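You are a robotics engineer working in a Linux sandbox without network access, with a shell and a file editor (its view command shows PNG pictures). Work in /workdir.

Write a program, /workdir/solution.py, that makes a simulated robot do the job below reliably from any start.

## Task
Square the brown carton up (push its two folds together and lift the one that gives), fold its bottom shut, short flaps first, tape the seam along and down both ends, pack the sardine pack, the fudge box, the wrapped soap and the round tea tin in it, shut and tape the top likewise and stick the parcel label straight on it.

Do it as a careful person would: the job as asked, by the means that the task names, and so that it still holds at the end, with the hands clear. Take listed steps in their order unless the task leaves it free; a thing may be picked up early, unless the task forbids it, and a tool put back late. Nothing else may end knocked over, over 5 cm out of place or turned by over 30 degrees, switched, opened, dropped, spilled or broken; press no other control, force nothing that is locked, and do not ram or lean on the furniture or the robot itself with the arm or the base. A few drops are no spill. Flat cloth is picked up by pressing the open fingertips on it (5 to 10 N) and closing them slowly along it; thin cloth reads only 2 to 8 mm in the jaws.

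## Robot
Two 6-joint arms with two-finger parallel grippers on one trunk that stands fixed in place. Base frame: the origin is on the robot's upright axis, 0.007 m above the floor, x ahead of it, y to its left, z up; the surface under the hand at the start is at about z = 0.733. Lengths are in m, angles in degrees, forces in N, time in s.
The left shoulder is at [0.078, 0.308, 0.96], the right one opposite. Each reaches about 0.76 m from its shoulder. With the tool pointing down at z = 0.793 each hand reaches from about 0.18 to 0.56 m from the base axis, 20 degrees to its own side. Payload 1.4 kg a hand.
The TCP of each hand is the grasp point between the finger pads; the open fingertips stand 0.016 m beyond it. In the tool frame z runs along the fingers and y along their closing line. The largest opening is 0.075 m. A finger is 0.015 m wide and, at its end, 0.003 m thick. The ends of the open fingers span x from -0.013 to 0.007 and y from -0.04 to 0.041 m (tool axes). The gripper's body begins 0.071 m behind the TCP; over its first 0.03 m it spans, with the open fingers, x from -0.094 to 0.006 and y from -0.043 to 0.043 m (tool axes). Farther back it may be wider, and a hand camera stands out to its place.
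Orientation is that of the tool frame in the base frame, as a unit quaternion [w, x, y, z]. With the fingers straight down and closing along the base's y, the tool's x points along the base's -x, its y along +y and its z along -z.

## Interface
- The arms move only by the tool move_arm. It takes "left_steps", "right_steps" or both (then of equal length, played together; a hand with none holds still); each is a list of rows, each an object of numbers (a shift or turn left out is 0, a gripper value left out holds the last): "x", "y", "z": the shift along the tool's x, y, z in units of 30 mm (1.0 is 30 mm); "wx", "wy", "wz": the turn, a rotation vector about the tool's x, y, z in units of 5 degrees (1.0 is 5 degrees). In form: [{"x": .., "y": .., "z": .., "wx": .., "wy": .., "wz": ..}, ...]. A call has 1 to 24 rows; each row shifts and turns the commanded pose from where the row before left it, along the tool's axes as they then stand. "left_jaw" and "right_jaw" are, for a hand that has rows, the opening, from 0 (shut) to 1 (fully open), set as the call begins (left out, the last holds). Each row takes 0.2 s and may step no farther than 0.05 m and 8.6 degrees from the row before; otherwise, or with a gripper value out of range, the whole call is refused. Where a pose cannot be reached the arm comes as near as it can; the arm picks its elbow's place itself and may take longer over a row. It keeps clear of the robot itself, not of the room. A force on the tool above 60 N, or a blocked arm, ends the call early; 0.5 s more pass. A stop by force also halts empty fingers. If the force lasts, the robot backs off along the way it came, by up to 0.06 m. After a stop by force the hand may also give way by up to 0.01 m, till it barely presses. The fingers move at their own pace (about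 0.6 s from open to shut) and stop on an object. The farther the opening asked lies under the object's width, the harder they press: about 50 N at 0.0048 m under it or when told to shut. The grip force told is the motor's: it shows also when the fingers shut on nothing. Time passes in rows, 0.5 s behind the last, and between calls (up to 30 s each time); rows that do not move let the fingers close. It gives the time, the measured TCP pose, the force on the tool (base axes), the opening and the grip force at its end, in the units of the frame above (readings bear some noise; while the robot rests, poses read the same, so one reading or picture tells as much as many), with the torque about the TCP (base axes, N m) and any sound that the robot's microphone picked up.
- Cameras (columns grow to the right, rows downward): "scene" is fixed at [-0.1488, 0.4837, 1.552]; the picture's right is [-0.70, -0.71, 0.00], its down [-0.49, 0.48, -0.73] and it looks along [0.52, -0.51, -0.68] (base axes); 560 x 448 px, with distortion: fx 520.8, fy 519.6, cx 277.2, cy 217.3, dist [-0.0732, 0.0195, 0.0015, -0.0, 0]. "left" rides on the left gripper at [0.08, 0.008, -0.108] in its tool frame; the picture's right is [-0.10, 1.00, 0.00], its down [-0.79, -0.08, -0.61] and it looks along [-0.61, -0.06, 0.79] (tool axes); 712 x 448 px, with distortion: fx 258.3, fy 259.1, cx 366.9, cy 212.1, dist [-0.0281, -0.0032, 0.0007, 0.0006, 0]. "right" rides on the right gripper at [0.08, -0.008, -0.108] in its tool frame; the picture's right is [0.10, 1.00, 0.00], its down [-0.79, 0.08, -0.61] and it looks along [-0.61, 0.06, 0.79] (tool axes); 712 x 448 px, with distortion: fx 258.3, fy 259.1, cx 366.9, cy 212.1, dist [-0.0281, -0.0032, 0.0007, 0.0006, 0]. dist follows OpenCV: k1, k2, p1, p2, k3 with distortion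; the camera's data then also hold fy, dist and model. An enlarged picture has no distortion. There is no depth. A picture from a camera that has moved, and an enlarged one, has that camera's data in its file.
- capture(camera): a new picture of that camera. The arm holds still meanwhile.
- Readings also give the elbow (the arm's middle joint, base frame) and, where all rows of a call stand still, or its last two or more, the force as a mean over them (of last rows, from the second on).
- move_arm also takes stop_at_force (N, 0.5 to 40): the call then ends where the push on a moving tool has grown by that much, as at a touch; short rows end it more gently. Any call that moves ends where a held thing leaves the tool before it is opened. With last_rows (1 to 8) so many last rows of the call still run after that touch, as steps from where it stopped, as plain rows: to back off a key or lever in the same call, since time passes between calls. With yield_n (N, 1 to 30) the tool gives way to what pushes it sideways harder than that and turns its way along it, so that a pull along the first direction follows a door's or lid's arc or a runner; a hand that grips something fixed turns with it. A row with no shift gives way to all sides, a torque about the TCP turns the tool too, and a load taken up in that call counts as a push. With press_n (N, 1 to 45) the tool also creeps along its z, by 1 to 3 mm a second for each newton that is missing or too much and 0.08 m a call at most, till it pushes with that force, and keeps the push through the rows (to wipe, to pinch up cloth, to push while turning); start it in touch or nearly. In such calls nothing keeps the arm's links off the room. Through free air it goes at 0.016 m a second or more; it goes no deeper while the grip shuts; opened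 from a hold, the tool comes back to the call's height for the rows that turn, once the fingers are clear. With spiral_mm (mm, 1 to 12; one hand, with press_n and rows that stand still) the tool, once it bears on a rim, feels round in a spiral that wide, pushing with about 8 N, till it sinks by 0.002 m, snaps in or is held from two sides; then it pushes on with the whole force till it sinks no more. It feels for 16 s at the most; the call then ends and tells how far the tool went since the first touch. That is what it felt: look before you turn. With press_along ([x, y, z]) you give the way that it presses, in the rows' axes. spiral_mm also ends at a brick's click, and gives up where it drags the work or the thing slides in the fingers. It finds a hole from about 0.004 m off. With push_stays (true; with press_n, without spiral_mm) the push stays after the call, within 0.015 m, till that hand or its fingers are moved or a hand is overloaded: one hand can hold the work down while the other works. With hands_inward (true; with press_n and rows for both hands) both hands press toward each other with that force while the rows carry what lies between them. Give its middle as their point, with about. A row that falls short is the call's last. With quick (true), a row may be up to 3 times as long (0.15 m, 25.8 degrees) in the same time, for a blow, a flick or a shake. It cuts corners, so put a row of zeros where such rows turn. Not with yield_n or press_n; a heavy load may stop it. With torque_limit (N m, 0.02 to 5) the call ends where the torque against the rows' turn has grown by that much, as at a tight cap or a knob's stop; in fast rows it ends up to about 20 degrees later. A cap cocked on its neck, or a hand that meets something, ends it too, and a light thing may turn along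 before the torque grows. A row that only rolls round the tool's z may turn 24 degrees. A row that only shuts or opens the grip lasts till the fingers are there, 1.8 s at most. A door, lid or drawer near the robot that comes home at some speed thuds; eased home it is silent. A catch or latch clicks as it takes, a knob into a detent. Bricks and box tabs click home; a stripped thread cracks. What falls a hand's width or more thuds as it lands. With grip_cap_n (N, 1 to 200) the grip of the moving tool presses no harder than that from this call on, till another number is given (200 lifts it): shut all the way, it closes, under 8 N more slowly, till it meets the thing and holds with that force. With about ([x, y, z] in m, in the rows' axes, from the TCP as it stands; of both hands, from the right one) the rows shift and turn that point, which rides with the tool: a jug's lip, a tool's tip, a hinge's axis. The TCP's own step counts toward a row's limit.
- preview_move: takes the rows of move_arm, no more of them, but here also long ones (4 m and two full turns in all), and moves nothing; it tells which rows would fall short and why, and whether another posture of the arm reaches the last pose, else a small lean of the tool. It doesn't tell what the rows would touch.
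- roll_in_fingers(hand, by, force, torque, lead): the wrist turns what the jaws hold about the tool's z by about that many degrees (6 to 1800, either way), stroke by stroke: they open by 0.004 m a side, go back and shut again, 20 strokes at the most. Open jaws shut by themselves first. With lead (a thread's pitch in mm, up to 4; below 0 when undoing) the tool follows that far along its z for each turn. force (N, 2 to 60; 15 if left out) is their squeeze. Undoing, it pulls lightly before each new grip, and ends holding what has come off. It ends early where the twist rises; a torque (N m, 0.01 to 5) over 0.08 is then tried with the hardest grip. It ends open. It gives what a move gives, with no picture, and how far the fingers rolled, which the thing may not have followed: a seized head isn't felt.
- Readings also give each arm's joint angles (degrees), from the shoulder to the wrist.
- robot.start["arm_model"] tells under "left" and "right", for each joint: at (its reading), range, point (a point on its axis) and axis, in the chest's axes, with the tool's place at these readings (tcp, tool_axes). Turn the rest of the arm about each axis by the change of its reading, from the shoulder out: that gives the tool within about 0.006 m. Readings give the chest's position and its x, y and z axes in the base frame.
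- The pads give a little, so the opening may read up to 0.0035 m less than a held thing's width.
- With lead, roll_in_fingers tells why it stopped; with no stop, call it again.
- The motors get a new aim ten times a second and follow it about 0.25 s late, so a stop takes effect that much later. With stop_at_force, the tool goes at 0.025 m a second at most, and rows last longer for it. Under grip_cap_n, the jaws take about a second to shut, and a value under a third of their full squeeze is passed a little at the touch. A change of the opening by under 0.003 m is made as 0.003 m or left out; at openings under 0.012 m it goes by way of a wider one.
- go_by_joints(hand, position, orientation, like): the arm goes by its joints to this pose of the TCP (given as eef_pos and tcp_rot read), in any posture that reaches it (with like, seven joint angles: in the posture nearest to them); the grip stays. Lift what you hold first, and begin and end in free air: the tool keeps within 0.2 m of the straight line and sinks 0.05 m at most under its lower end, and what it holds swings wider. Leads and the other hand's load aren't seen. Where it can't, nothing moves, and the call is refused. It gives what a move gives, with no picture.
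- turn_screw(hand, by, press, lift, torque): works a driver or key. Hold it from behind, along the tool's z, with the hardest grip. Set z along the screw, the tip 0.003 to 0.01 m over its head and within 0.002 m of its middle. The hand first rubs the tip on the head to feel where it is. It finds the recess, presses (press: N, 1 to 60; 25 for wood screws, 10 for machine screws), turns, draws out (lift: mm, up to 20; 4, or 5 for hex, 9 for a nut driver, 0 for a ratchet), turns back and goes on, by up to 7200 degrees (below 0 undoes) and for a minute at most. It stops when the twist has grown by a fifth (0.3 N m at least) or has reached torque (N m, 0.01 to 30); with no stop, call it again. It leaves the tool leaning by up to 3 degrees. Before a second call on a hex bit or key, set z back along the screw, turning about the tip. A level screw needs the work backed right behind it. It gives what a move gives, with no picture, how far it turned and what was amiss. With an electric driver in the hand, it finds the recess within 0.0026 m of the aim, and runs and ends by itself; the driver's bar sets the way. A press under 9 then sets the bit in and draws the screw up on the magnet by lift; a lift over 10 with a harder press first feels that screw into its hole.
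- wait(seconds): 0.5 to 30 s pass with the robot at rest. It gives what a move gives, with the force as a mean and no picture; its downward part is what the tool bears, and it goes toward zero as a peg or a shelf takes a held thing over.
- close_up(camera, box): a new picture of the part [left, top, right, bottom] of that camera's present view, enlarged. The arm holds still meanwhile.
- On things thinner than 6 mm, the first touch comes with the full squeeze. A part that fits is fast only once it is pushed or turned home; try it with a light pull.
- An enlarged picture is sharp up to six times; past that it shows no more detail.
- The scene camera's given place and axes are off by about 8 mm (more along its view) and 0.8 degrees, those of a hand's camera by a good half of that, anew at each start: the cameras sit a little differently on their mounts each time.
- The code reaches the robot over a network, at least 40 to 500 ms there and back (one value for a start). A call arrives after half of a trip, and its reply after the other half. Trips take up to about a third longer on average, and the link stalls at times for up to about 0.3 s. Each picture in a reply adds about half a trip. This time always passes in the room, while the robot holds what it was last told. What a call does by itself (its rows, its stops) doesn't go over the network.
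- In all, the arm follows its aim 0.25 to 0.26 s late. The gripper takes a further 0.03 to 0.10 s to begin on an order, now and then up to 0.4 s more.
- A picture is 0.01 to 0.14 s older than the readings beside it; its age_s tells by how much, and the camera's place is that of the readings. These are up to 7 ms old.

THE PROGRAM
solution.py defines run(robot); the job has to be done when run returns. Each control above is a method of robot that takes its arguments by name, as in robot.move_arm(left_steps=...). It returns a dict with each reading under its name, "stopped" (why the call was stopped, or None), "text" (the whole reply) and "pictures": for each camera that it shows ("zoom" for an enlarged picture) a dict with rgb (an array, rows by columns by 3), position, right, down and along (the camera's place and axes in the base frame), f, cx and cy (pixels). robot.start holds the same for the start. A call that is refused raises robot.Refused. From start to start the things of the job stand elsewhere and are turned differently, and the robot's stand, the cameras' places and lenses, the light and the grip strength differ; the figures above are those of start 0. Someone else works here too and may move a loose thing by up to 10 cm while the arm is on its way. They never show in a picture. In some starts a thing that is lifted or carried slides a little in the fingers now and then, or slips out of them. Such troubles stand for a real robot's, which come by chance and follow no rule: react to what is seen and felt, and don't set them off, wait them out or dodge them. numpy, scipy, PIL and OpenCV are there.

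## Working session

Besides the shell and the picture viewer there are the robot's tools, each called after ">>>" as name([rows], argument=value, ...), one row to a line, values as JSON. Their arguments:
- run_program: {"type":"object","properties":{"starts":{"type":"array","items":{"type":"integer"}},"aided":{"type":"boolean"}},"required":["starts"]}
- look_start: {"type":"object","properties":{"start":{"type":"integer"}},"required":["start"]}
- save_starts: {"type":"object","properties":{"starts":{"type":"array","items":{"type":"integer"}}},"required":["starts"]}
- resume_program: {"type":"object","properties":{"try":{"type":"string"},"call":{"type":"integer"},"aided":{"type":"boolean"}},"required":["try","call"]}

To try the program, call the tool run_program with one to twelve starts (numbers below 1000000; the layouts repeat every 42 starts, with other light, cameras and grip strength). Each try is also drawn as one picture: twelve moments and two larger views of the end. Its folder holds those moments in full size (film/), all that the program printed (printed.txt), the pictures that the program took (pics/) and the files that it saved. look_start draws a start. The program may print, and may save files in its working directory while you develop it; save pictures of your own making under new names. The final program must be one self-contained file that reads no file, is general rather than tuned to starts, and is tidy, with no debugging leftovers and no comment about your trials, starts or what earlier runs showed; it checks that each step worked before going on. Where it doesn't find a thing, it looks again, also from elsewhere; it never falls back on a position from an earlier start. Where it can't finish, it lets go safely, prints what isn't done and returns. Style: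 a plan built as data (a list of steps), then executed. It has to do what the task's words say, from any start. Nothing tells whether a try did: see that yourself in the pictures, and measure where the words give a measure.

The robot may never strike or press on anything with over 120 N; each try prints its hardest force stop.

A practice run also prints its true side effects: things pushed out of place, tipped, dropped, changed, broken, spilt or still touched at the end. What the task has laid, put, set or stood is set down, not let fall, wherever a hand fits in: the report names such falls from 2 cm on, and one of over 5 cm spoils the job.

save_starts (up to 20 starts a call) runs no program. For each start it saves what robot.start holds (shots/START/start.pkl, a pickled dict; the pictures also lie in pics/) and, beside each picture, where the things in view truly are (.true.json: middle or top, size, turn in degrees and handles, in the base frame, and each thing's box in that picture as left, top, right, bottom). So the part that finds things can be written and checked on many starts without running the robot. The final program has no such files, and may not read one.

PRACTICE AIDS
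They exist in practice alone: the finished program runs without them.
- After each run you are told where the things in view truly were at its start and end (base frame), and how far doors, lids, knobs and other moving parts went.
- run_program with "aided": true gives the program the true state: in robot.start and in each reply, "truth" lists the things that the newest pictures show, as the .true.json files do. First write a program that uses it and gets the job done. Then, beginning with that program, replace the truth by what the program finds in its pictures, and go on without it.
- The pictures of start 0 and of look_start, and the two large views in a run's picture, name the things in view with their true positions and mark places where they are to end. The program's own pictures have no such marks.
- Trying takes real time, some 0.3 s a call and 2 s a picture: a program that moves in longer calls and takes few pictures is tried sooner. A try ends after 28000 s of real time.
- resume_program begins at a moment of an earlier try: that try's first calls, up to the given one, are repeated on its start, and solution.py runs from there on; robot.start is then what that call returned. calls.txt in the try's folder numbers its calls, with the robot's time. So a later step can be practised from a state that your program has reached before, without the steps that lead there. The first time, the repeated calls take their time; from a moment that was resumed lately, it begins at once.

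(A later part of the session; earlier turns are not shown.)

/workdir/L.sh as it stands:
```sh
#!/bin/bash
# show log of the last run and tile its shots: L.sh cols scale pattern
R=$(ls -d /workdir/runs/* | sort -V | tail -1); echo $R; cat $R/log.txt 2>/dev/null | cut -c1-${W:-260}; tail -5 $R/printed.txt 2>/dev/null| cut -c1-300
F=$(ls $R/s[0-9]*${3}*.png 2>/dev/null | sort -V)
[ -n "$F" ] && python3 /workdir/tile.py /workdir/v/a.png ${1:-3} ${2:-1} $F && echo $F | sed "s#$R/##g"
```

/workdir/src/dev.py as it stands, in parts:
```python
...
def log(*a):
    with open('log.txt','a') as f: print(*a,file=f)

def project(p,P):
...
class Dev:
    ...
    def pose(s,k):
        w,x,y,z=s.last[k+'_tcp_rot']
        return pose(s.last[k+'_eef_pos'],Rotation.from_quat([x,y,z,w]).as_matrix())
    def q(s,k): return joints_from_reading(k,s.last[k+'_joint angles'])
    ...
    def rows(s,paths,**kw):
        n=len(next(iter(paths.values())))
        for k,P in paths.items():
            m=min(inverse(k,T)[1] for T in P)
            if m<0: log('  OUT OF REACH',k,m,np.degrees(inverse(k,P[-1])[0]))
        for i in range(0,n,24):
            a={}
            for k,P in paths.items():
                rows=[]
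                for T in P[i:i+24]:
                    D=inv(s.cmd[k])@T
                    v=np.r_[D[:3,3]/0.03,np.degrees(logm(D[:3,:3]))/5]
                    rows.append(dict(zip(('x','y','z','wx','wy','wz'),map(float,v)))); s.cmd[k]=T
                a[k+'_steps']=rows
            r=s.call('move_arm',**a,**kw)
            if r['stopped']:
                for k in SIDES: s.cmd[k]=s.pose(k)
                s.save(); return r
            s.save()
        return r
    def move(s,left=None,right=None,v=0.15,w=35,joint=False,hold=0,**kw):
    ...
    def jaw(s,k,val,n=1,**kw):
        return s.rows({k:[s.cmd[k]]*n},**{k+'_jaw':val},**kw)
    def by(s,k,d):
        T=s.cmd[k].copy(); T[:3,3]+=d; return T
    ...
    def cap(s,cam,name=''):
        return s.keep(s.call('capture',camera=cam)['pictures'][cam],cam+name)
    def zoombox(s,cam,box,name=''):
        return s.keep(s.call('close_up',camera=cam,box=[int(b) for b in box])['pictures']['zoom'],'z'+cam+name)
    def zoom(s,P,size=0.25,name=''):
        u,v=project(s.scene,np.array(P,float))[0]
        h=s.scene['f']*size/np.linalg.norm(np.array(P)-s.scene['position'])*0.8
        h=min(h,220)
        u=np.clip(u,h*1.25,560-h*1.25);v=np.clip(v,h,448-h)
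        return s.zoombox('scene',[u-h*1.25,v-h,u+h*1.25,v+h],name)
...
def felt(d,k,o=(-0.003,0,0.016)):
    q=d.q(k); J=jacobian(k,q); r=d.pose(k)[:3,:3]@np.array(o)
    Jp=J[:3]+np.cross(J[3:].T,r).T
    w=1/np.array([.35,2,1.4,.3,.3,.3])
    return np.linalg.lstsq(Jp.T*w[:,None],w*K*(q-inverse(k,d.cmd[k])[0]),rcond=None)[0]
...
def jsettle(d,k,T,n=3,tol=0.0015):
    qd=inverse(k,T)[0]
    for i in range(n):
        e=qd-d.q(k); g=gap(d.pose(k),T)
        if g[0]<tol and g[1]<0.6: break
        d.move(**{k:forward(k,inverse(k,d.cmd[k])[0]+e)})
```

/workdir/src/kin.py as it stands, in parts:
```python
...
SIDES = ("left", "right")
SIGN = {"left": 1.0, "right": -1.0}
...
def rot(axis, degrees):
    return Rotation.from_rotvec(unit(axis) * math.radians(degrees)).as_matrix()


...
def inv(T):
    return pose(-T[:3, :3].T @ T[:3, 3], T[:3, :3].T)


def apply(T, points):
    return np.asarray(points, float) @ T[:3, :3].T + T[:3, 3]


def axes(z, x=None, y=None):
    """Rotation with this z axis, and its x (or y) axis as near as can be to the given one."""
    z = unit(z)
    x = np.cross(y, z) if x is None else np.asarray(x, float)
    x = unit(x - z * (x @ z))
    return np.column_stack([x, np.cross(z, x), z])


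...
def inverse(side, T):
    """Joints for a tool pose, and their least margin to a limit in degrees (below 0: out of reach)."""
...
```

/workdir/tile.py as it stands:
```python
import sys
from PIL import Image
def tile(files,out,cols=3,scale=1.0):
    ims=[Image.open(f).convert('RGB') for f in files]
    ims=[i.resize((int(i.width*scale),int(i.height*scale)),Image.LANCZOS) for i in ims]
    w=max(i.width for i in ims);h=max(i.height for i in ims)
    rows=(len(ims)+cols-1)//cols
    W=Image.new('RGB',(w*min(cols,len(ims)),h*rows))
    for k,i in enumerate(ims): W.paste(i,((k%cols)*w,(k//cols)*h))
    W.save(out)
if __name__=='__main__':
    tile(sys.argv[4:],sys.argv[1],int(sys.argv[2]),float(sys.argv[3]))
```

```bash
cd /workdir && ./L.sh 3 0.7 | sed 's/bbf.*//'
```

```text
/workdir/runs/012_start4
4  right pos [ 0.2736 -0.6399  0.832 ] err mm [3.8 0.5 8.4] deg [-0.7  0.   1.2] F [-2.1, 4.5, 1.6] M [0.03, 0.08, 0.06] w 0.053 0.0
(np.float64(0.001478612685965017), 0.32707138219612164)
7  True [0.348, -0.614, 0.778] 5.0 0 [[0.256, -0.639, 0.778]] [0.749, 0.807] pred [[0.348, -0.615, 0.778], [0.256, -0.64, 0.778]]
9  right pos [ 0.2724 -0.6395  0.7709] err mm [ 5.  -5.9 10.6] deg [-1.6 -0.7  0.7] F [-1.4, 1.9, 3.0] M [0.06, 0.16, 0.05] w 0.0217 59.9
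9  True [0.347, -0.608, 0.779] 8.0 1 [[0.257, -0.638, 0.778]] [0.748, 0.809] pred [[0.348, -0.616, 0.777], [0.256, -0.64, 0.777]]
10  r tip [ 269. -631.  848.] dq [ 0.1  3.   2.1 -1.7 -0.7  0.7] felt [-0.3  0.2 -9.3] F [-0.1, 0.4, -8.6] w 0.0217
10  True [0.341, -0.603, 0.867] 8.0 3 [[0.25, -0.633, 0.87]] [0.83, 0.905] pred [[0.343, -0.608, 0.868], [0.251, -0.633, 0.871]]
-60 (array([-0.5574,  1.0391, -0.0585,  2.1611,  1.0134, -1.0472]), -35.82121401396401)
-30 (array([-0.4635,  1.1695, -0.5753,  2.5474,  1.1073, -0.5236]), -57.95690145401774)
0 (array([-0.3832,  1.53  , -1.3306,  2.9423,  1.1876, -0.    ]), -127.72719333719942)
  OUT OF REACH right -66.87778653452105 [-26.5583  61.6458 -36.5236 154.8778  63.4417 -30.    ]
  call 12 move_arm None ['right hand out of reach, approached as far as the arm can: row 5 (row 5: joint 4 at its end (1 is at the shoulder); short by 0.013 m and 4.0 degrees)']
12  r tip [ 290. -529.  873.] dq [-19.6 -20.   20.7 -69.7 -51.  -21. ] felt [-36.  -67.2 -47.5] F [-8.8, 8.0, -5.5] w 0.0217
12  True [0.362, -0.516, 0.895] 7.0 24 [[0.271, -0.543, 0.892]] [0.837, 0.953] pred [[0.366, -0.518, 0.894], [0.273, -0.538, 0.894]]
  OUT OF REACH right -64.32593175681478 [-27.8146  62.2218 -23.2735 141.0517  62.1854 -30.    ]
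  call 15 move_arm None ['right hand out of reach, approached as far as the arm can: row 2 (row 2: joint 4 at its end (1 is at the shoulder); short by 0.011 m and 0.0 degrees)']
15 0.06 r tip [ 296. -533.  867.] dq [-18.4 -18.4   4.9 -55.3 -49.5 -20.7] felt [-21.9 -75.2   0. ] F [-6.7, 7.7, -4.6] w 0.0217
15  True [0.368, -0.521, 0.89] 6.0 24 [[0.277, -0.547, 0.887]] [0.831, 0.949] pred [[0.372, -0.522, 0.889], [0.279, -0.543, 0.889]]
  OUT OF REACH right -51.75258733471128 [-27.8146  64.6427 -23.1509 138.5082  62.1854 -30.    ]
  call 16 move_arm None ['right hand out of reach, approached as far as the arm can: row 2 (row 2: joint 4 at its end (1 is at the shoulder); short by 0.011 m and 0.0 degrees)']
16 0.04 r tip [ 303. -536.  864.] dq [-18.  -19.2   2.7 -52.5 -49.5 -19.9] felt [-18.2 -75.9   8.8] F [-8.6, 9.1, -3.8] w 0.0217
16  True [0.375, -0.524, 0.887] 6.0 24 [[0.284, -0.55, 0.884]] [0.828, 0.945] pred [[0.379, -0.525, 0.886], [0.286, -0.545, 0.886]]
  OUT OF REACH right -49.319708353944826 [-27.8146  67.2711 -23.4596 136.1885  62.1854 -30.    ]
  call 17 move_arm None ['right hand out of reach, approached as far as the arm can: row 2 (row 2: joint 4 at its end (1 is at the shoulder); short by 0.011 m and 0.0 degrees)']
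17 0.02 r tip [ 309. -538.  861.] dq [-17.6 -20.7   1.4 -50.2 -49.2 -19.4] felt [-15.1 -76.   16.3] F [-9.2, 8.1, -4.2] w 0.0217
17  True [0.381, -0.526, 0.884] 6.0 23 [[0.29, -0.551, 0.881]] [0.826, 0.942] pred [[0.385, -0.527, 0.883], [0.292, -0.547, 0.883]]
  OUT OF REACH right -47.11604607913992 [-27.8146  70.1004 -24.2047 134.1043  62.1854 -30.    ]
  call 18 move_arm None ['right hand out of reach, approached as far as the arm can: row 2 (row 2: joint 4 at its end (1 is at the shoulder); short by 0.011 m and 0.0 degrees)']
18 0.0 r tip [ 317. -540.  856.] dq [-17.2 -21.6  -0.1 -48.1 -49.  -18.9] felt [-12.1 -75.7  22.4] F [-9.2, 8.8, -5.3] w 0.0217
18  True [0.389, -0.528, 0.879] 6.0 23 [[0.297, -0.553, 0.876]] [0.821, 0.936] pred [[0.393, -0.53, 0.878], [0.3, -0.549, 0.878]]
  OUT OF REACH right -43.79631847096819 [-29.9171  64.6172 -12.224  127.6068  60.0829 -30.    ]
20 0.45 r tip [ 308. -558.  847.] dq [-17.9 -13.8 -14.2 -41.5 -47.  -20.7] felt [-10.4 -82.4  45.3] F [-5.1, 6.3, -4.3] w 0.0217
20  True [0.382, -0.545, 0.87] 5.0 24 [[0.29, -0.569, 0.866]] [0.813, 0.927] pred [[0.384, -0.549, 0.87], [0.291, -0.567, 0.868]]
20  t 28.7 [0.371, -0.158, 0.751] -95.0 0 
  OUT OF REACH right -37.67658751474152 [-32.3268  60.1375  -2.2054 122.0679  57.6732 -30.    ]
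  call 21 move_arm None ['right hand out of reach, approached as far as the arm can: row 1 (row 1: joint 4 at its end (1 is at the shoulder); short by 0.01 m and 0.0 degrees)']
21 0.42 r tip [ 308. -558.  847.] dq [-15.5  -9.3 -24.2 -36.  -44.6 -21. ] felt [ -1.2 -81.7  61.7] F [-4.6, 7.6, -4.3] w 0.0217
21  True [0.382, -0.545, 0.87] 5.0 24 [[0.29, -0.569, 0.866]] [0.814, 0.926] pred [[0.384, -0.549, 0.87], [0.291, -0.567, 0.868]]
21  t 29.8 [0.371, -0.158, 0.751] -95.0 0 
  OUT OF REACH right -32.368769641095845 [-35.1056  56.3393   6.5158 117.1449  54.8944 -30.    ]
22 0.39 r tip [ 294. -578.  836.] dq [-16.   -3.2 -34.7 -30.9 -42.4 -24. ] felt [ -2.7 -86.2  75.5] F [-6.1, 9.0, -4.1] w 0.0217
22  True [0.368, -0.565, 0.86] 5.0 24 [[0.276, -0.589, 0.855]] [0.805, 0.915] pred [[0.37, -0.569, 0.86], [0.276, -0.587, 0.858]]
22  t 31.4 [0.371, -0.158, 0.751] -95.0 0 
s008_right.png s011_right.png s013_zscene.png s014_right.png s019_zscene.png s023_zscene.png
```

View /workdir/v/a.png

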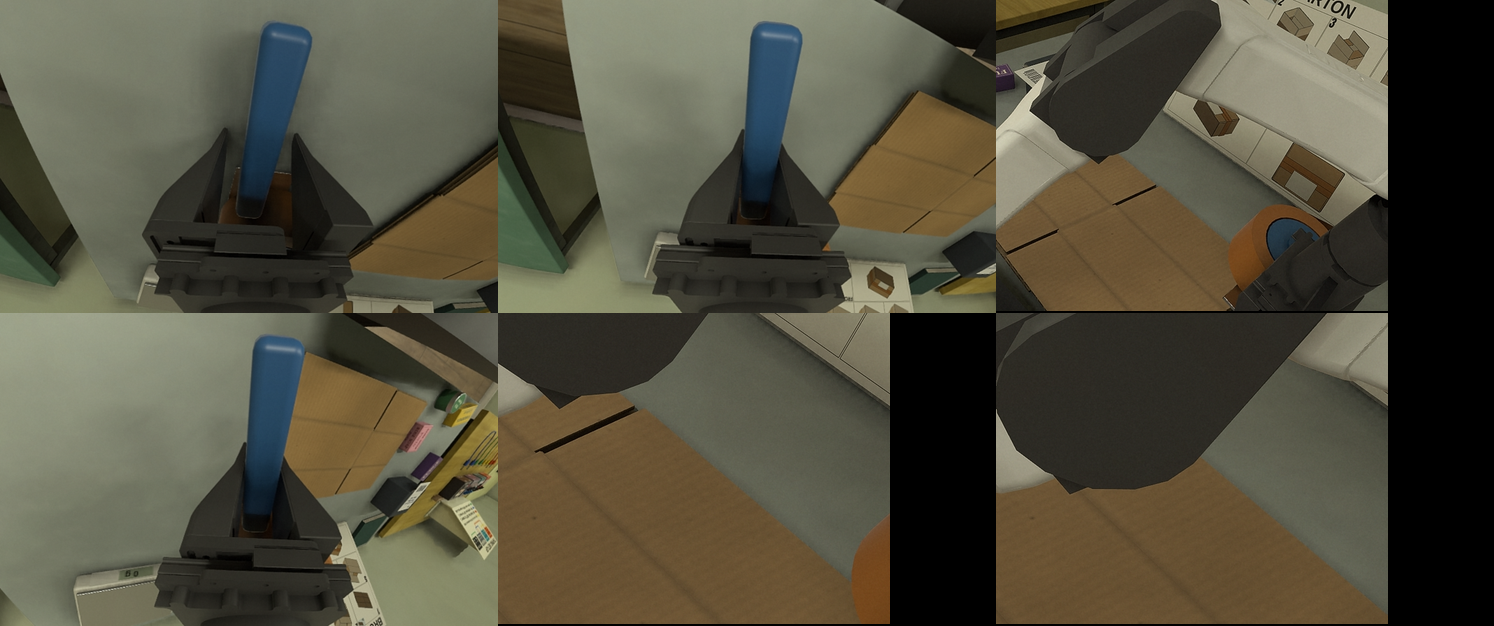

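```bash
cd /workdir && python3 - <<'E'
import re
s=open('src/dev.py').read()
s=s.replace("if m<0: log('  OUT OF REACH',k,m,np.degrees(inverse(k,P[-1])[0]))","if m<0:\n                log('  OUT OF REACH',s.n,k,round(m,1),np.degrees(inverse(k,P[-1])[0]).round())\n                if m<-3 and not getattr(s.r,'fake',0): raise SystemError('reach')")
s=s.replace("not getattr(s.r,'fake',0)","type(s.r).__name__!='Fake'")
open('src/dev.py','w').write(s)
E
cat > dry.py <<'E'
"""dry-run solution.py against an ideal robot: only reach is checked"""
import sys,os,pickle,json; sys.path.insert(0,'/workdir/src'); sys.path.insert(0,'/workdir')
import dev; from dev import *
st=pickle.load(open(f'/workdir/shots/{sys.argv[1]}/start.pkl','rb'))
st['truth']=[t for c in ('scene','left','right') for t in json.load(open(f'/workdir/shots/{sys.argv[1]}/pics/000_{c}.true.json'))['things']]
class Fake: start=st
os.makedirs('/tmp/dry',exist_ok=True); os.chdir('/tmp/dry'); open('log.txt','w')
oi=Dev.__init__
def init(s,robot,state=None):
    if state: robot.start={}
    oi(s,robot,state)
Dev.__init__=init
def call(s,name,**k):
    s.n+=1
    for h in SIDES:
        T=s.cmd[h]; x,y,z,w=Rotation.from_matrix(T[:3,:3]).as_quat(); q=np.degrees(inverse(h,T)[0]); g=-SIGN[h]
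        s.last[h+'_eef_pos']=T[:3,3]; s.last[h+'_tcp_rot']=[w,x,y,z]; s.last[h+'_joint angles']=[g*q[0],q[1],0,q[2]+90,q[3],90-g*q[4],g*q[5]]
    return dict(stopped=None,text='',pictures=dict(st['pictures'],zoom=st['pictures']['scene']))
Dev.call=call; Dev.save=lambda s:0; Dev.keep=lambda s,p,n:p
import solution; solution.run(Fake())
print('dry:',[l.strip() for l in open('log.txt') if 'REACH' in l])
E
cat > solution.py <<'E'
import sys; sys.path.insert(0,'/workdir/src')
from dev import *
def run(robot):
    d=Dev(robot,'012_start4/st10.pkl'); zt=d.zt; GT=d.GT
    def gun(tag=''):
        g=d.T['blue tape gun']; G=d.pose('right')@inv(GT); P=apply(G,[[-0.1405,0.0495,0],[-0.234,0.0326,0]])
        log(d.n,tag,'roller',(G[:3,3]*1000).round(),'cmd',((d.cmd['right']@inv(GT))[:3,3]*1000).round(),'felt',felt(d,'right',inv(GT)[:3,3]).round(1),'true-pred c,h',((np.array([g['centre'],g['handles'][0]])-P)*1000).round().tolist(),g['foot_top_z'][0],g['n']==d.n,d.last['right_grip_width'])
    A=pose([0.52,-0.52,zt],rot(Z,-5))
    def at(y,z,beta): return A@pose([0,y,z],axes(-X,-Z)@rot(Z,-beta))@GT
    def go(y,z,b,v=0.06): d.move(right=at(y,z,b),v=v); gun((y,z,b))
    d.move(right=at(0,0.12,-30),left=pose([0.42,-0.1,1.0],axes([0.5,-1,-0.9],-Z)),joint=True); gun(); 
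    for z in (0.06,0.03,0.01): go(0,z,-30)
    d.zoom([0.52,-0.48,0.8],0.12)
    for y in (0.02,0.04,0.06): go(y,0.01,-30)
    d.zoom([0.52,-0.48,0.8],0.12)
    for z in (0.03,0.06,0.08): go(0.06,z,-30)
    d.zoom([0.52,-0.48,0.8],0.12)
    for y in (0.08,0.10,0.12): go(y,0.08,-30)
    d.zoom([0.52,-0.48,0.8],0.12)
    for b in (0,30,50,70): 
        go(0.12,0.06,b)
        if b>0: d.zoom([0.52,-0.48,0.8],0.12)
    go(0.16,0.06,70); d.zoom([0.52,-0.48,0.8],0.12)
E
python3 dry.py 4
```

```text
dry: ['OUT OF REACH 10 right -32.0 [-26.  15.  44. -59.  21. 150.]', 'OUT OF REACH 12 right -32.0 [-26.  27.  47. -74.  21. 150.]', 'OUT OF REACH 13 right -32.0 [-26.  34.  47. -81.  21. 150.]', 'OUT OF REACH 14 right -32.0 [-26.  39.  47. -86.  21. 150.]', 'OUT OF REACH 16 right -32.0 [-22.  38.  48. -87.  17. 150.]', 'OUT OF REACH 17 right -32.0 [-19.  38.  50. -88.  14. 150.]', 'OUT OF REACH 18 right -32.0 [-16.  38.  51. -88.  11. 150.]', 'OUT OF REACH 20 right -32.0 [-16.  33.  51. -84.  11. 150.]', 'OUT OF REACH 21 right -32.0 [-16.  25.  51. -76.  11. 150.]', 'OUT OF REACH 22 right -32.0 [-16.  20.  51. -71.  11. 150.]', 'OUT OF REACH 24 right -32.0 [-12.  20.  51. -71.   7. 150.]', 'OUT OF REACH 25 right -32.0 [ -9.  20.  52. -71.   4. 150.]', 'OUT OF REACH 26 right -32.0 [ -5.  20.  52. -71.  -0. 150.]', 'OUT OF REACH 28 right -62.0 [ -21.   24.   49.  -73.   16. -180.]', 'OUT OF REACH 29 right -59.0 [ -34.   37.   41.  -78.   29. -150.]', 'OUT OF REACH 31 right -29.1 [ -39.   49.   34.  -83.   34. -130.]', 'OUT OF REACH 33 right -9.1 [ -41.   62.   26.  -89.   36. -110.]', 'OUT OF REACH 35 right -5.3 [ -36.   61.   32.  -93.   31. -110.]']
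```

```bash
cd /workdir
cat > solution.py <<'E'
import sys; sys.path.insert(0,'/workdir/src')
from dev import *
def run(robot):
    d=Dev(robot); zt=d.zt=0.749
    G=pose([0.348,-0.614,zt+0.029],rot(Z,3))@pose([0.1405,-0.0495,0])
    GT=d.GT=pose([-0.190,0.030,-0.008],axes(-Z,X))
    T=G@GT
    def gun(tag=''):
        g=d.T.get('blue tape gun')
        if g is None: return
        G=d.pose('right')@inv(GT); P=apply(G,[[-0.1405,0.0495,0],[-0.234,0.0326,0]])
        log(d.n,tag,'roller',(G[:3,3]*1000).round(),'cmd',((d.cmd['right']@inv(GT))[:3,3]*1000).round(),'felt',felt(d,'right',inv(GT)[:3,3]).round(1),'true-pred',((np.array([g['centre'],g['handles'][0]])-P)*1000).round().astype(int).tolist(),g['foot_top_z'][0],g['n']==d.n,d.last['right_grip_width'])
    d.move(right=pose([0,0,0.07])@T,joint=True,right_jaw=0.7); jsettle(d,'right',pose([0,0,0.07])@T)
    d.move(right=d.by('right',[0,0,-0.065]),v=0.06); jsettle(d,'right',T); gun()
    d.jaw('right',0,4); gun()
    d.move(right=pose([0,0,0.12])@T,v=0.1); gun()
    d.cap('right')
    A=pose([0.54,-0.52,zt],rot(Z,-5))
    def at(y,z,beta): return A@pose([0,y,z],axes(-X,-Z)@rot(Z,-beta))@GT
    def go(y,z,b,v=0.06): d.move(right=at(y,z,b),v=v); gun((y,z,b))
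    d.move(right=at(0,0.14,-30),left=pose([0.42,-0.1,1.0],axes([0.5,-1,-0.9],-Z)),joint=True); gun(); 
    P=[0.52,-0.48,0.8]
    def look():
        p=d.cap('left'); u,v=project(p,P)[0]; h=50
        d.zoombox('left',[u-h*1.59,v-h,u+h*1.59,v+h])
    for z in (0.06,0.03,0.01): go(0,z,-30)
    look()
    for y in (0.02,0.04,0.06): go(y,0.01,-30)
    look()
    for z in (0.03,0.06,0.08): go(0.06,z,-30)
    look()
    for y in (0.08,0.10,0.12): go(y,0.08,-30)
    look()
    for b in (0,30,50,70): 
        go(0.12,0.08,b)
        if b>0: look()
    go(0.16,0.08,70); look()
E
python3 dry.py 4
```

```text
dry: []
```

>>> run_program(starts=[4], aided=true)

```text
start 4: the program ran to its end; ended at 65 s after 45 calls; force stops 0; side effects: gift gun is still touched; picture: runs/013_start4/film.png
truly, at the start (base frame, m): brown carton middle [0.371, -0.158, 0.751], turned -95.0 degrees; sardine pack middle [0.264, 0.197, 0.763], turned -78.0 degrees; brown carton inside top [0.327, -0.154, 0.838], turned -95.0 degrees; fudge box middle [0.458, 0.225, 0.767], turned 163.0 degrees; wrapped soap middle [0.337, 0.0, 0.763], turned 1.0 degrees; round tea tin middle [0.233, 0.04, 0.77], turned -100.0 degrees; parcel label middle [0.519, 0.09, 0.825], turned -95.0 degrees; brown carton left bottom flap middle [0.285, -0.115, 0.758], turned to 0.0 degrees (shut 90.0, open 0.0); brown carton front bottom flap middle [0.278, -0.149, 0.751], turned to 0.0 degrees (shut 90.0, open 0.0); brown carton left wall middle [0.374, -0.123, 0.758], turned to 2.0 degrees (shut 90.0, open 0.0); brown carton back bottom flap middle [0.262, -0.318, 0.761], turned to 0.0 degrees (shut 90.0, open 0.0); brown carton left top flap middle [0.464, -0.131, 0.758], turned to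 0.0 degrees (shut 90.0, open 0.0); brown carton front top flap middle [0.464, -0.166, 0.751], turned to 0.0 degrees (shut 90.0, open 0.0); brown carton back wall middle [0.355, -0.327, 0.761], turned to 178.0 degrees (shut 90.0, open 0.0); brown carton right bottom flap middle [0.263, -0.354, 0.754], turned to -0.0 degrees (shut 90.0, open 0.0); brown carton right wall middle [0.352, -0.362, 0.754], turned to 2.0 degrees (shut 90.0, open 0.0)
truly, at the end (base frame, m): sardine pack middle [0.264, 0.197, 0.763], turned -78.0 degrees; brown carton inside top [0.334, -0.15, 0.838], turned -99.0 degrees; fudge box middle [0.458, 0.225, 0.767], turned 163.0 degrees; wrapped soap middle [0.337, 0.0, 0.763], turned 1.0 degrees; round tea tin middle [0.233, 0.04, 0.77], turned -100.0 degrees; parcel label middle [0.519, 0.09, 0.825], turned -95.0 degrees; blue tape gun middle [0.532, -0.516, 0.826], turned 83.0 degrees; letter scale middle [0.688, -0.694, 0.766], turned -103.0 degrees; brown carton left wall middle [0.383, -0.122, 0.758], turned to 2.0 degrees (shut 90.0, open 0.0); brown carton left top flap middle [0.472, -0.137, 0.758], turned to 0.0 degrees (shut 90.0, open 0.0); brown carton back top flap middle [0.443, -0.34, 0.761], turned to 0.2 degrees (shut 90.0, open 0.0); brown carton front top flap middle [0.47, -0.172, 0.751], turned to 0.0 degrees (shut 90.0, open 0.0); brown carton left bottom flap middle [0.295, -0.108, 0.758], turned to 0.0 degrees (shut 90.0, open 0.0); brown carton front bottom flap middle [0.285, -0.142, 0.751], turned to 0.0 degrees (shut 90.0, open 0.0); label feeder middle [0.545, 0.087, 0.787], turned -95.0 degrees; brown carton right wall middle [0.345, -0.36, 0.754], turned to 2.0 degrees (shut 90.0, open 0.0)
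truly, parts that move: brown carton left bottom flap turns from 90 (shut) to 0 (open) degrees: 0 at the start, 0 to 0 on the way, 0 at the end; brown carton front bottom flap turns from 90 (shut) to 0 (open) degrees: 0 at the start, 0 to 0 on the way, 0 at the end; brown carton left wall turns from 90 (shut) to 0 (open) degrees: 2 at the start, 2 to 2 on the way, 2 at the end; brown carton back bottom flap turns from 90 (shut) to 0 (open) degrees: 0 at the start, 0 to 0 on the way, 0 at the end; brown carton left top flap turns from 90 (shut) to 0 (open) degrees: 0 at the start, 0 to 0 on the way, 0 at the end; brown carton front top flap turns from 90 (shut) to 0 (open) degrees: 0 at the start, 0 to 0 on the way, 0 at the end; brown carton back wall turns from 90 (shut) to 0 (open) degrees: 178 at the start, 178 to 178 on the way, 178 at the end; brown carton right bottom flap turns from 90 (shut) to 0 (open) degrees: -0 at the start, -0 to -0 on the way, -0 at the end
```

```bash
cd /workdir && ./L.sh 3 0.65 zleft
```

```text
/workdir/runs/013_start4
  OUT OF REACH 2 right -0.3 [-60.  33.   7.  51.   0. 118.]
  OUT OF REACH 3 right -0.3 [-60.  41.  12.  39.   0. 118.]
  OUT OF REACH 4 right -0.5 [-60.  41.  12.  37.   0. 119.]
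  OUT OF REACH 5 right -0.7 [-60.  41.  12.  38.   1. 119.]
  OUT OF REACH 6 right -1.0 [-60.  41.  12.  38.   0. 119.]
  call 7 move_arm None ['right hand out of reach, approached as far as the arm can: row 1 (row 1: joint 6 at its end (1 is at the shoulder); short by 0.004 m and 1.0 degrees)']
7  roller [ 490. -658.  779.] cmd [ 488. -656.  766.] felt [-2.1  0.8  1.9] true-pred [[1, 2, 0], [1, -1, 0]] 0.749 True 0.053
  OUT OF REACH 7 right -1.0 [-60.  41.  12.  38.   0. 119.]
8  roller [ 490. -659.  779.] cmd [ 488. -656.  766.] felt [-2.5  0.8  2.3] true-pred [[0, 11, 1], [2, 4, 1]] 0.749 True 0.0217
  OUT OF REACH 8 right -0.7 [-60.  29.  -1.  62.   0. 117.]
9  roller [ 483. -651.  859.] cmd [ 491. -656.  898.] felt [ 0.6 -0.9 -2.3] true-pred [[-2, 8, -1], [0, 1, -1]] 0.827 True 0.0217
12  roller [ 500. -498.  831.] cmd [ 540. -520.  889.] felt [ 0.  -2.2 -7.1] true-pred [[-9, 0, 0], [-6, 4, -2]] 0.81 True 0.0217
13 (0, 0.06, -30) roller [ 502. -500.  772.] cmd [ 540. -520.  809.] felt [-5.4  0.8  0.5] true-pred [[-9, 1, 1], [-6, 5, -2]] 0.753 True 0.0217
14 (0, 0.03, -30) roller [ 518. -509.  761.] cmd [ 540. -520.  779.] felt [-4.7  0.5  1.3] true-pred [[-9, 2, 2], [-5, 5, -1]] 0.744 True 0.0217
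15 (0, 0.01, -30) roller [ 532. -518.  760.] cmd [ 540. -520.  759.] felt [-3.1 -0.3  1.2] true-pred [[-9, 1, 2], [-6, 5, 0]] 0.745 True 0.0217
18 (0.02, 0.01, -30) roller [ 537. -500.  760.] cmd [ 542. -500.  759.] felt [ 3.8 -3.8 -5.1] true-pred [[-8, 2, 2], [-5, 5, 0]] 0.745 True 0.0217
19 (0.04, 0.01, -30) roller [ 540. -482.  759.] cmd [ 543. -480.  759.] felt [ 7.3 -5.4 -8. ] true-pred [[-9, 2, 2], [-6, 5, 0]] 0.745 True 0.0217
20 (0.06, 0.01, -30) roller [ 542. -463.  759.] cmd [ 545. -460.  759.] felt [ 6.8 -4.7 -6.6] true-pred [[-9, 1, 3], [-6, 5, 0]] 0.745 True 0.0217
23 (0.06, 0.03, -30) roller [ 531. -459.  761.] cmd [ 545. -460.  779.] felt [ 8.4 -5.1 -9.6] true-pred [[-9, 2, 1], [-6, 5, -2]] 0.744 True 0.0217
24 (0.06, 0.06, -30) roller [ 511. -452.  766.] cmd [ 545. -460.  809.] felt [  8.4  -5.2 -13. ] true-pred [[-9, 2, 1], [-6, 4, -2]] 0.747 True 0.0217
25 (0.06, 0.08, -30) roller [ 501. -449.  776.] cmd [ 545. -460.  829.] felt [  7.8  -5.1 -14.1] true-pred [[-9, 1, 1], [-7, 4, -2]] 0.757 True 0.0217
28 (0.08, 0.08, -30) roller [ 503. -427.  775.] cmd [ 547. -440.  829.] felt [  6.7  -3.6 -12.9] true-pred [[-9, 0, 1], [-7, 4, -3]] 0.756 True 0.0217
29 (0.1, 0.08, -30) roller [ 504. -410.  776.] cmd [ 549. -420.  829.] felt [  7.   -3.7 -13.3] true-pred [[-10, 1, 2], [-7, 4, -3]] 0.757 True 0.0217
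30 (0.12, 0.08, -30) roller [ 505. -392.  777.] cmd [ 550. -400.  829.] felt [  5.4  -2.8 -11.3] true-pred [[-10, 1, 1], [-7, 4, -3]] 0.758 True 0.0217
33 (0.12, 0.08, 0) roller [ 509. -393.  785.] cmd [ 550. -400.  829.] felt [-1.7 -0.7 -2.2] true-pred [[-8, 2, -1], [-6, 7, -2]] 0.765 True 0.0217
34 (0.12, 0.08, 30) roller [ 518. -390.  798.] cmd [ 550. -400.  829.] felt [-4.  -0.7 -2.2] true-pred [[-5, 3, -2], [-4, 7, -1]] 0.722 True 0.0217
37 (0.12, 0.08, 50) roller [ 529. -392.  804.] cmd [ 550. -400.  829.] felt [-2.7 -0.4 -3. ] true-pred [[-3, 4, -3], [-2, 7, 0]] 0.7 True 0.0217
40 (0.12, 0.08, 70) roller [ 543. -399.  824.] cmd [ 550. -400.  829.] felt [-1.3 -0.6 -1.3] true-pred [[0, 5, -3], [-2, 7, 1]] 0.708 True 0.0217
43 (0.16, 0.08, 70) roller [ 548. -370.  825.] cmd [ 554. -361.  829.] felt [-3.9 -3.7  0.9] true-pred [[-2, 2, -2], [-4, 5, 1]] 0.709 True 0.0217
s017_zleft.png s022_zleft.png s027_zleft.png s032_zleft.png s036_zleft.png s039_zleft.png s042_zleft.png s045_zleft.png
```

View /workdir/v/a.png

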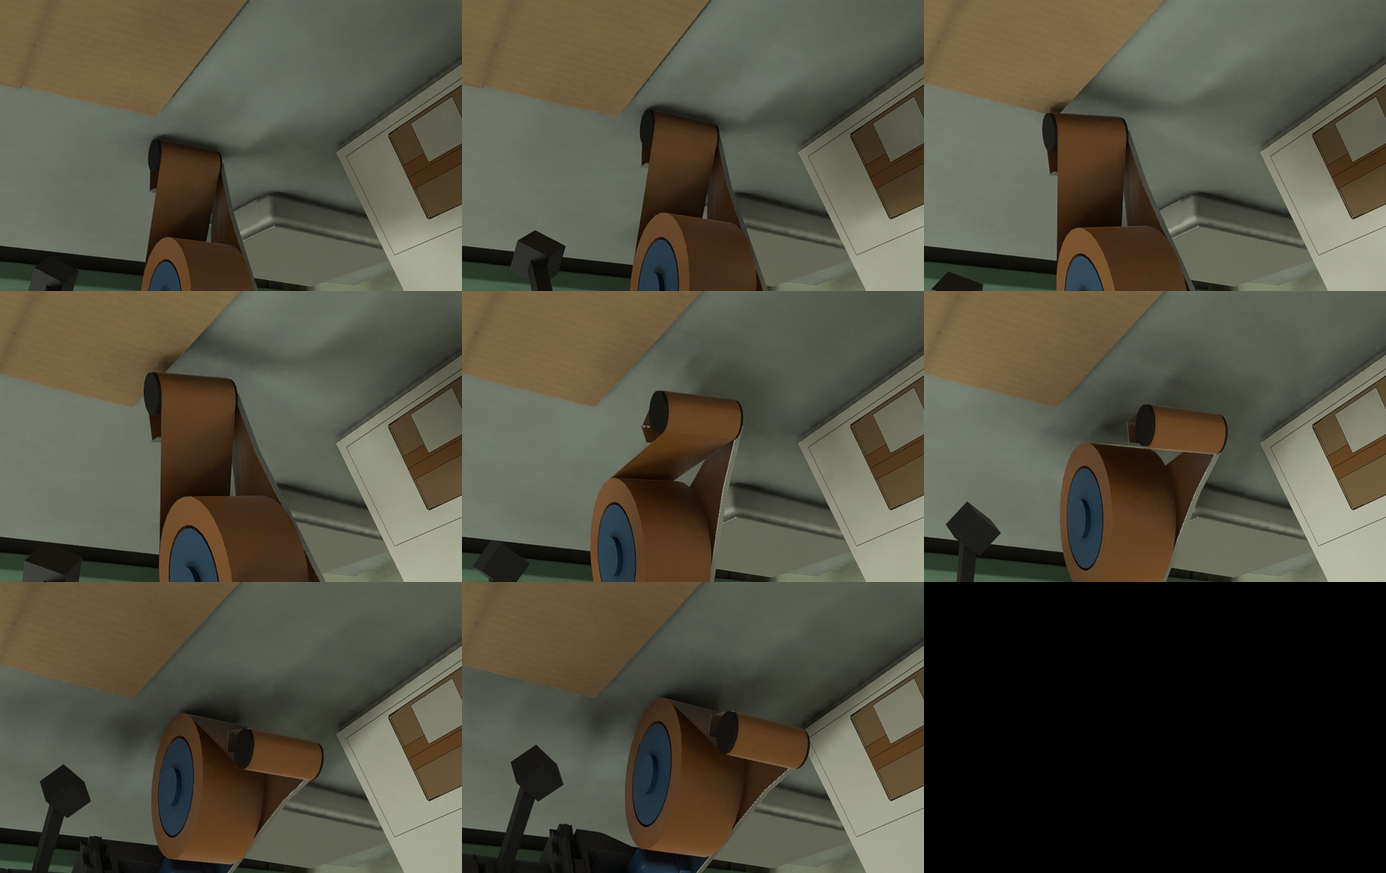

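```bash
cd /workdir && ls && ls runs && cat src/kin.py
```

```text
L.sh
dry.py
pics
runs
shots
solution.py
src
start0
tile.py
v
002_start4
003_start4
004_start4
005_start9
006_start9
007_start9
008_start9
009_start9
010_start9
011_start4
012_start4
013_start4
import math
import numpy as np
from scipy.spatial.transform import Rotation

X, Y, Z = np.eye(3)
SIDES = ("left", "right")
SIGN = {"left": 1.0, "right": -1.0}


def unit(v):
    v = np.asarray(v, float)
    return v / np.linalg.norm(v)


def rot(axis, degrees):
    return Rotation.from_rotvec(unit(axis) * math.radians(degrees)).as_matrix()


def expm(v):
    return Rotation.from_rotvec(v).as_matrix()


def logm(R):
    return Rotation.from_matrix(R).as_rotvec()


def pose(p=(0, 0, 0), R=None):
    T = np.eye(4)
    T[:3, 3] = p
    if R is not None:
        T[:3, :3] = R
    return T


def inv(T):
    return pose(-T[:3, :3].T @ T[:3, 3], T[:3, :3].T)


def apply(T, points):
    return np.asarray(points, float) @ T[:3, :3].T + T[:3, 3]


def axes(z, x=None, y=None):
    """Rotation with this z axis, and its x (or y) axis as near as can be to the given one."""
    z = unit(z)
    x = np.cross(y, z) if x is None else np.asarray(x, float)
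    x = unit(x - z * (x @ z))
    return np.column_stack([x, np.cross(z, x), z])


def blend(A, B, s):
    return pose(A[:3, 3] + s * (B[:3, 3] - A[:3, 3]), A[:3, :3] @ expm(s * logm(A[:3, :3].T @ B[:3, :3])))


def gap(A, B):
    """Distance (m) and angle (degrees) between two poses."""
    return np.linalg.norm(A[:3, 3] - B[:3, 3]), math.degrees(np.linalg.norm(logm(A[:3, :3].T @ B[:3, :3])))


# Joint vectors are in radians: base yaw, three pitches, wrist yaw, roll; all right-handed,
# and zero with the upper arm upright and the rest pointing ahead.
UPPER, FORE, FORE_UP, WRIST, HAND, HAND_SIDE = 0.264, 0.245, 0.06, 0.074, 0.1663, 0.044
LINKS = np.array([[0, 0, 0], [0.02, 0, 0], [0, 0, UPPER], [FORE, 0, FORE_UP], [WRIST, 0, 0], [0, 0, 0]])
JOINT_AXES = (2, 1, 1, 1, 2, 0)
TOOL = pose([HAND, 0, -HAND_SIDE], np.column_stack([-Z, Y, X]))
LOW = {"left": np.radians([-173, -88, -88, -88, -88, -118]), "right": np.radians([-148, -88, -88, -88, -88, -118])}
HIGH = {"left": np.radians([148, 118, 85, 88, 88, 118]), "right": np.radians([173, 118, 85, 88, 88, 118])}


def arm_base(side):
    return np.array([0.06, 0.3 * SIGN[side], 0.96])


def joints_from_reading(side, a):
    s = -SIGN[side]
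    return np.radians([s * a[0], a[1], a[3] - 90, a[4], s * (90 - a[5]), s * a[6]])


def link_frames(side, q):
    T, frames = pose(arm_base(side)), []
    for link, k, angle in zip(LINKS, JOINT_AXES, q):
        M = np.eye(4)
        i, j = (k + 1) % 3, (k + 2) % 3
        M[i, i] = M[j, j] = math.cos(angle)
        M[j, i] = math.sin(angle)
        M[i, j] = -M[j, i]
        M[:3, 3] = link
        T = T @ M
        frames.append(T)
    return frames + [T @ TOOL]


def forward(side, q):
    return link_frames(side, q)[-1]


def jacobian(side, q):
    frames = link_frames(side, q)
    w = np.array([F[:3, k] for F, k in zip(frames, JOINT_AXES)])
    r = frames[-1][:3, 3] - np.array([F[:3, 3] for F in frames[:6]])
    return np.vstack([np.cross(w, r).T, w.T])


def inverse(side, T):
    """Joints for a tool pose, and their least margin to a limit in degrees (below 0: out of reach)."""
    x, z = T[:3, 0], T[:3, 2]
    w = T[:3, 3] - HAND * z - HAND_SIDE * x - arm_base(side)
    q1 = math.atan2(w[1], w[0])
    c, s = math.cos(q1), math.sin(q1)
    pitch = math.atan2(-z[2], c * z[0] + s * z[1])
    q5 = math.asin(max(-1.0, min(1.0, c * z[1] - s * z[0])))
    r = math.hypot(w[0], w[1]) - 0.02 - WRIST * math.cos(pitch)
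    h = w[2] + WRIST * math.sin(pitch)
    fore, d = math.hypot(FORE, FORE_UP), math.hypot(r, h)
    bend = math.acos(max(-1.0, min(1.0, (d * d - UPPER ** 2 - fore ** 2) / (2 * UPPER * fore))))
    q2 = math.atan2(r, h) - math.atan2(fore * math.sin(bend), UPPER + fore * math.cos(bend))
    q3 = bend - math.pi / 2 + math.atan2(FORE_UP, FORE)
    q4 = (pitch - q2 - q3 + math.pi) % (2 * math.pi) - math.pi
    up = np.array([c * math.sin(pitch), s * math.sin(pitch), math.cos(pitch)])
    q = np.array([q1, q2, q3, q4, q5, math.atan2(up @ T[:3, 1], -up @ x)])
    margin = math.degrees(min((q - LOW[side]).min(), (HIGH[side] - q).min()))
    return q, margin - 1000 * max(0.0, d - UPPER - fore)
```

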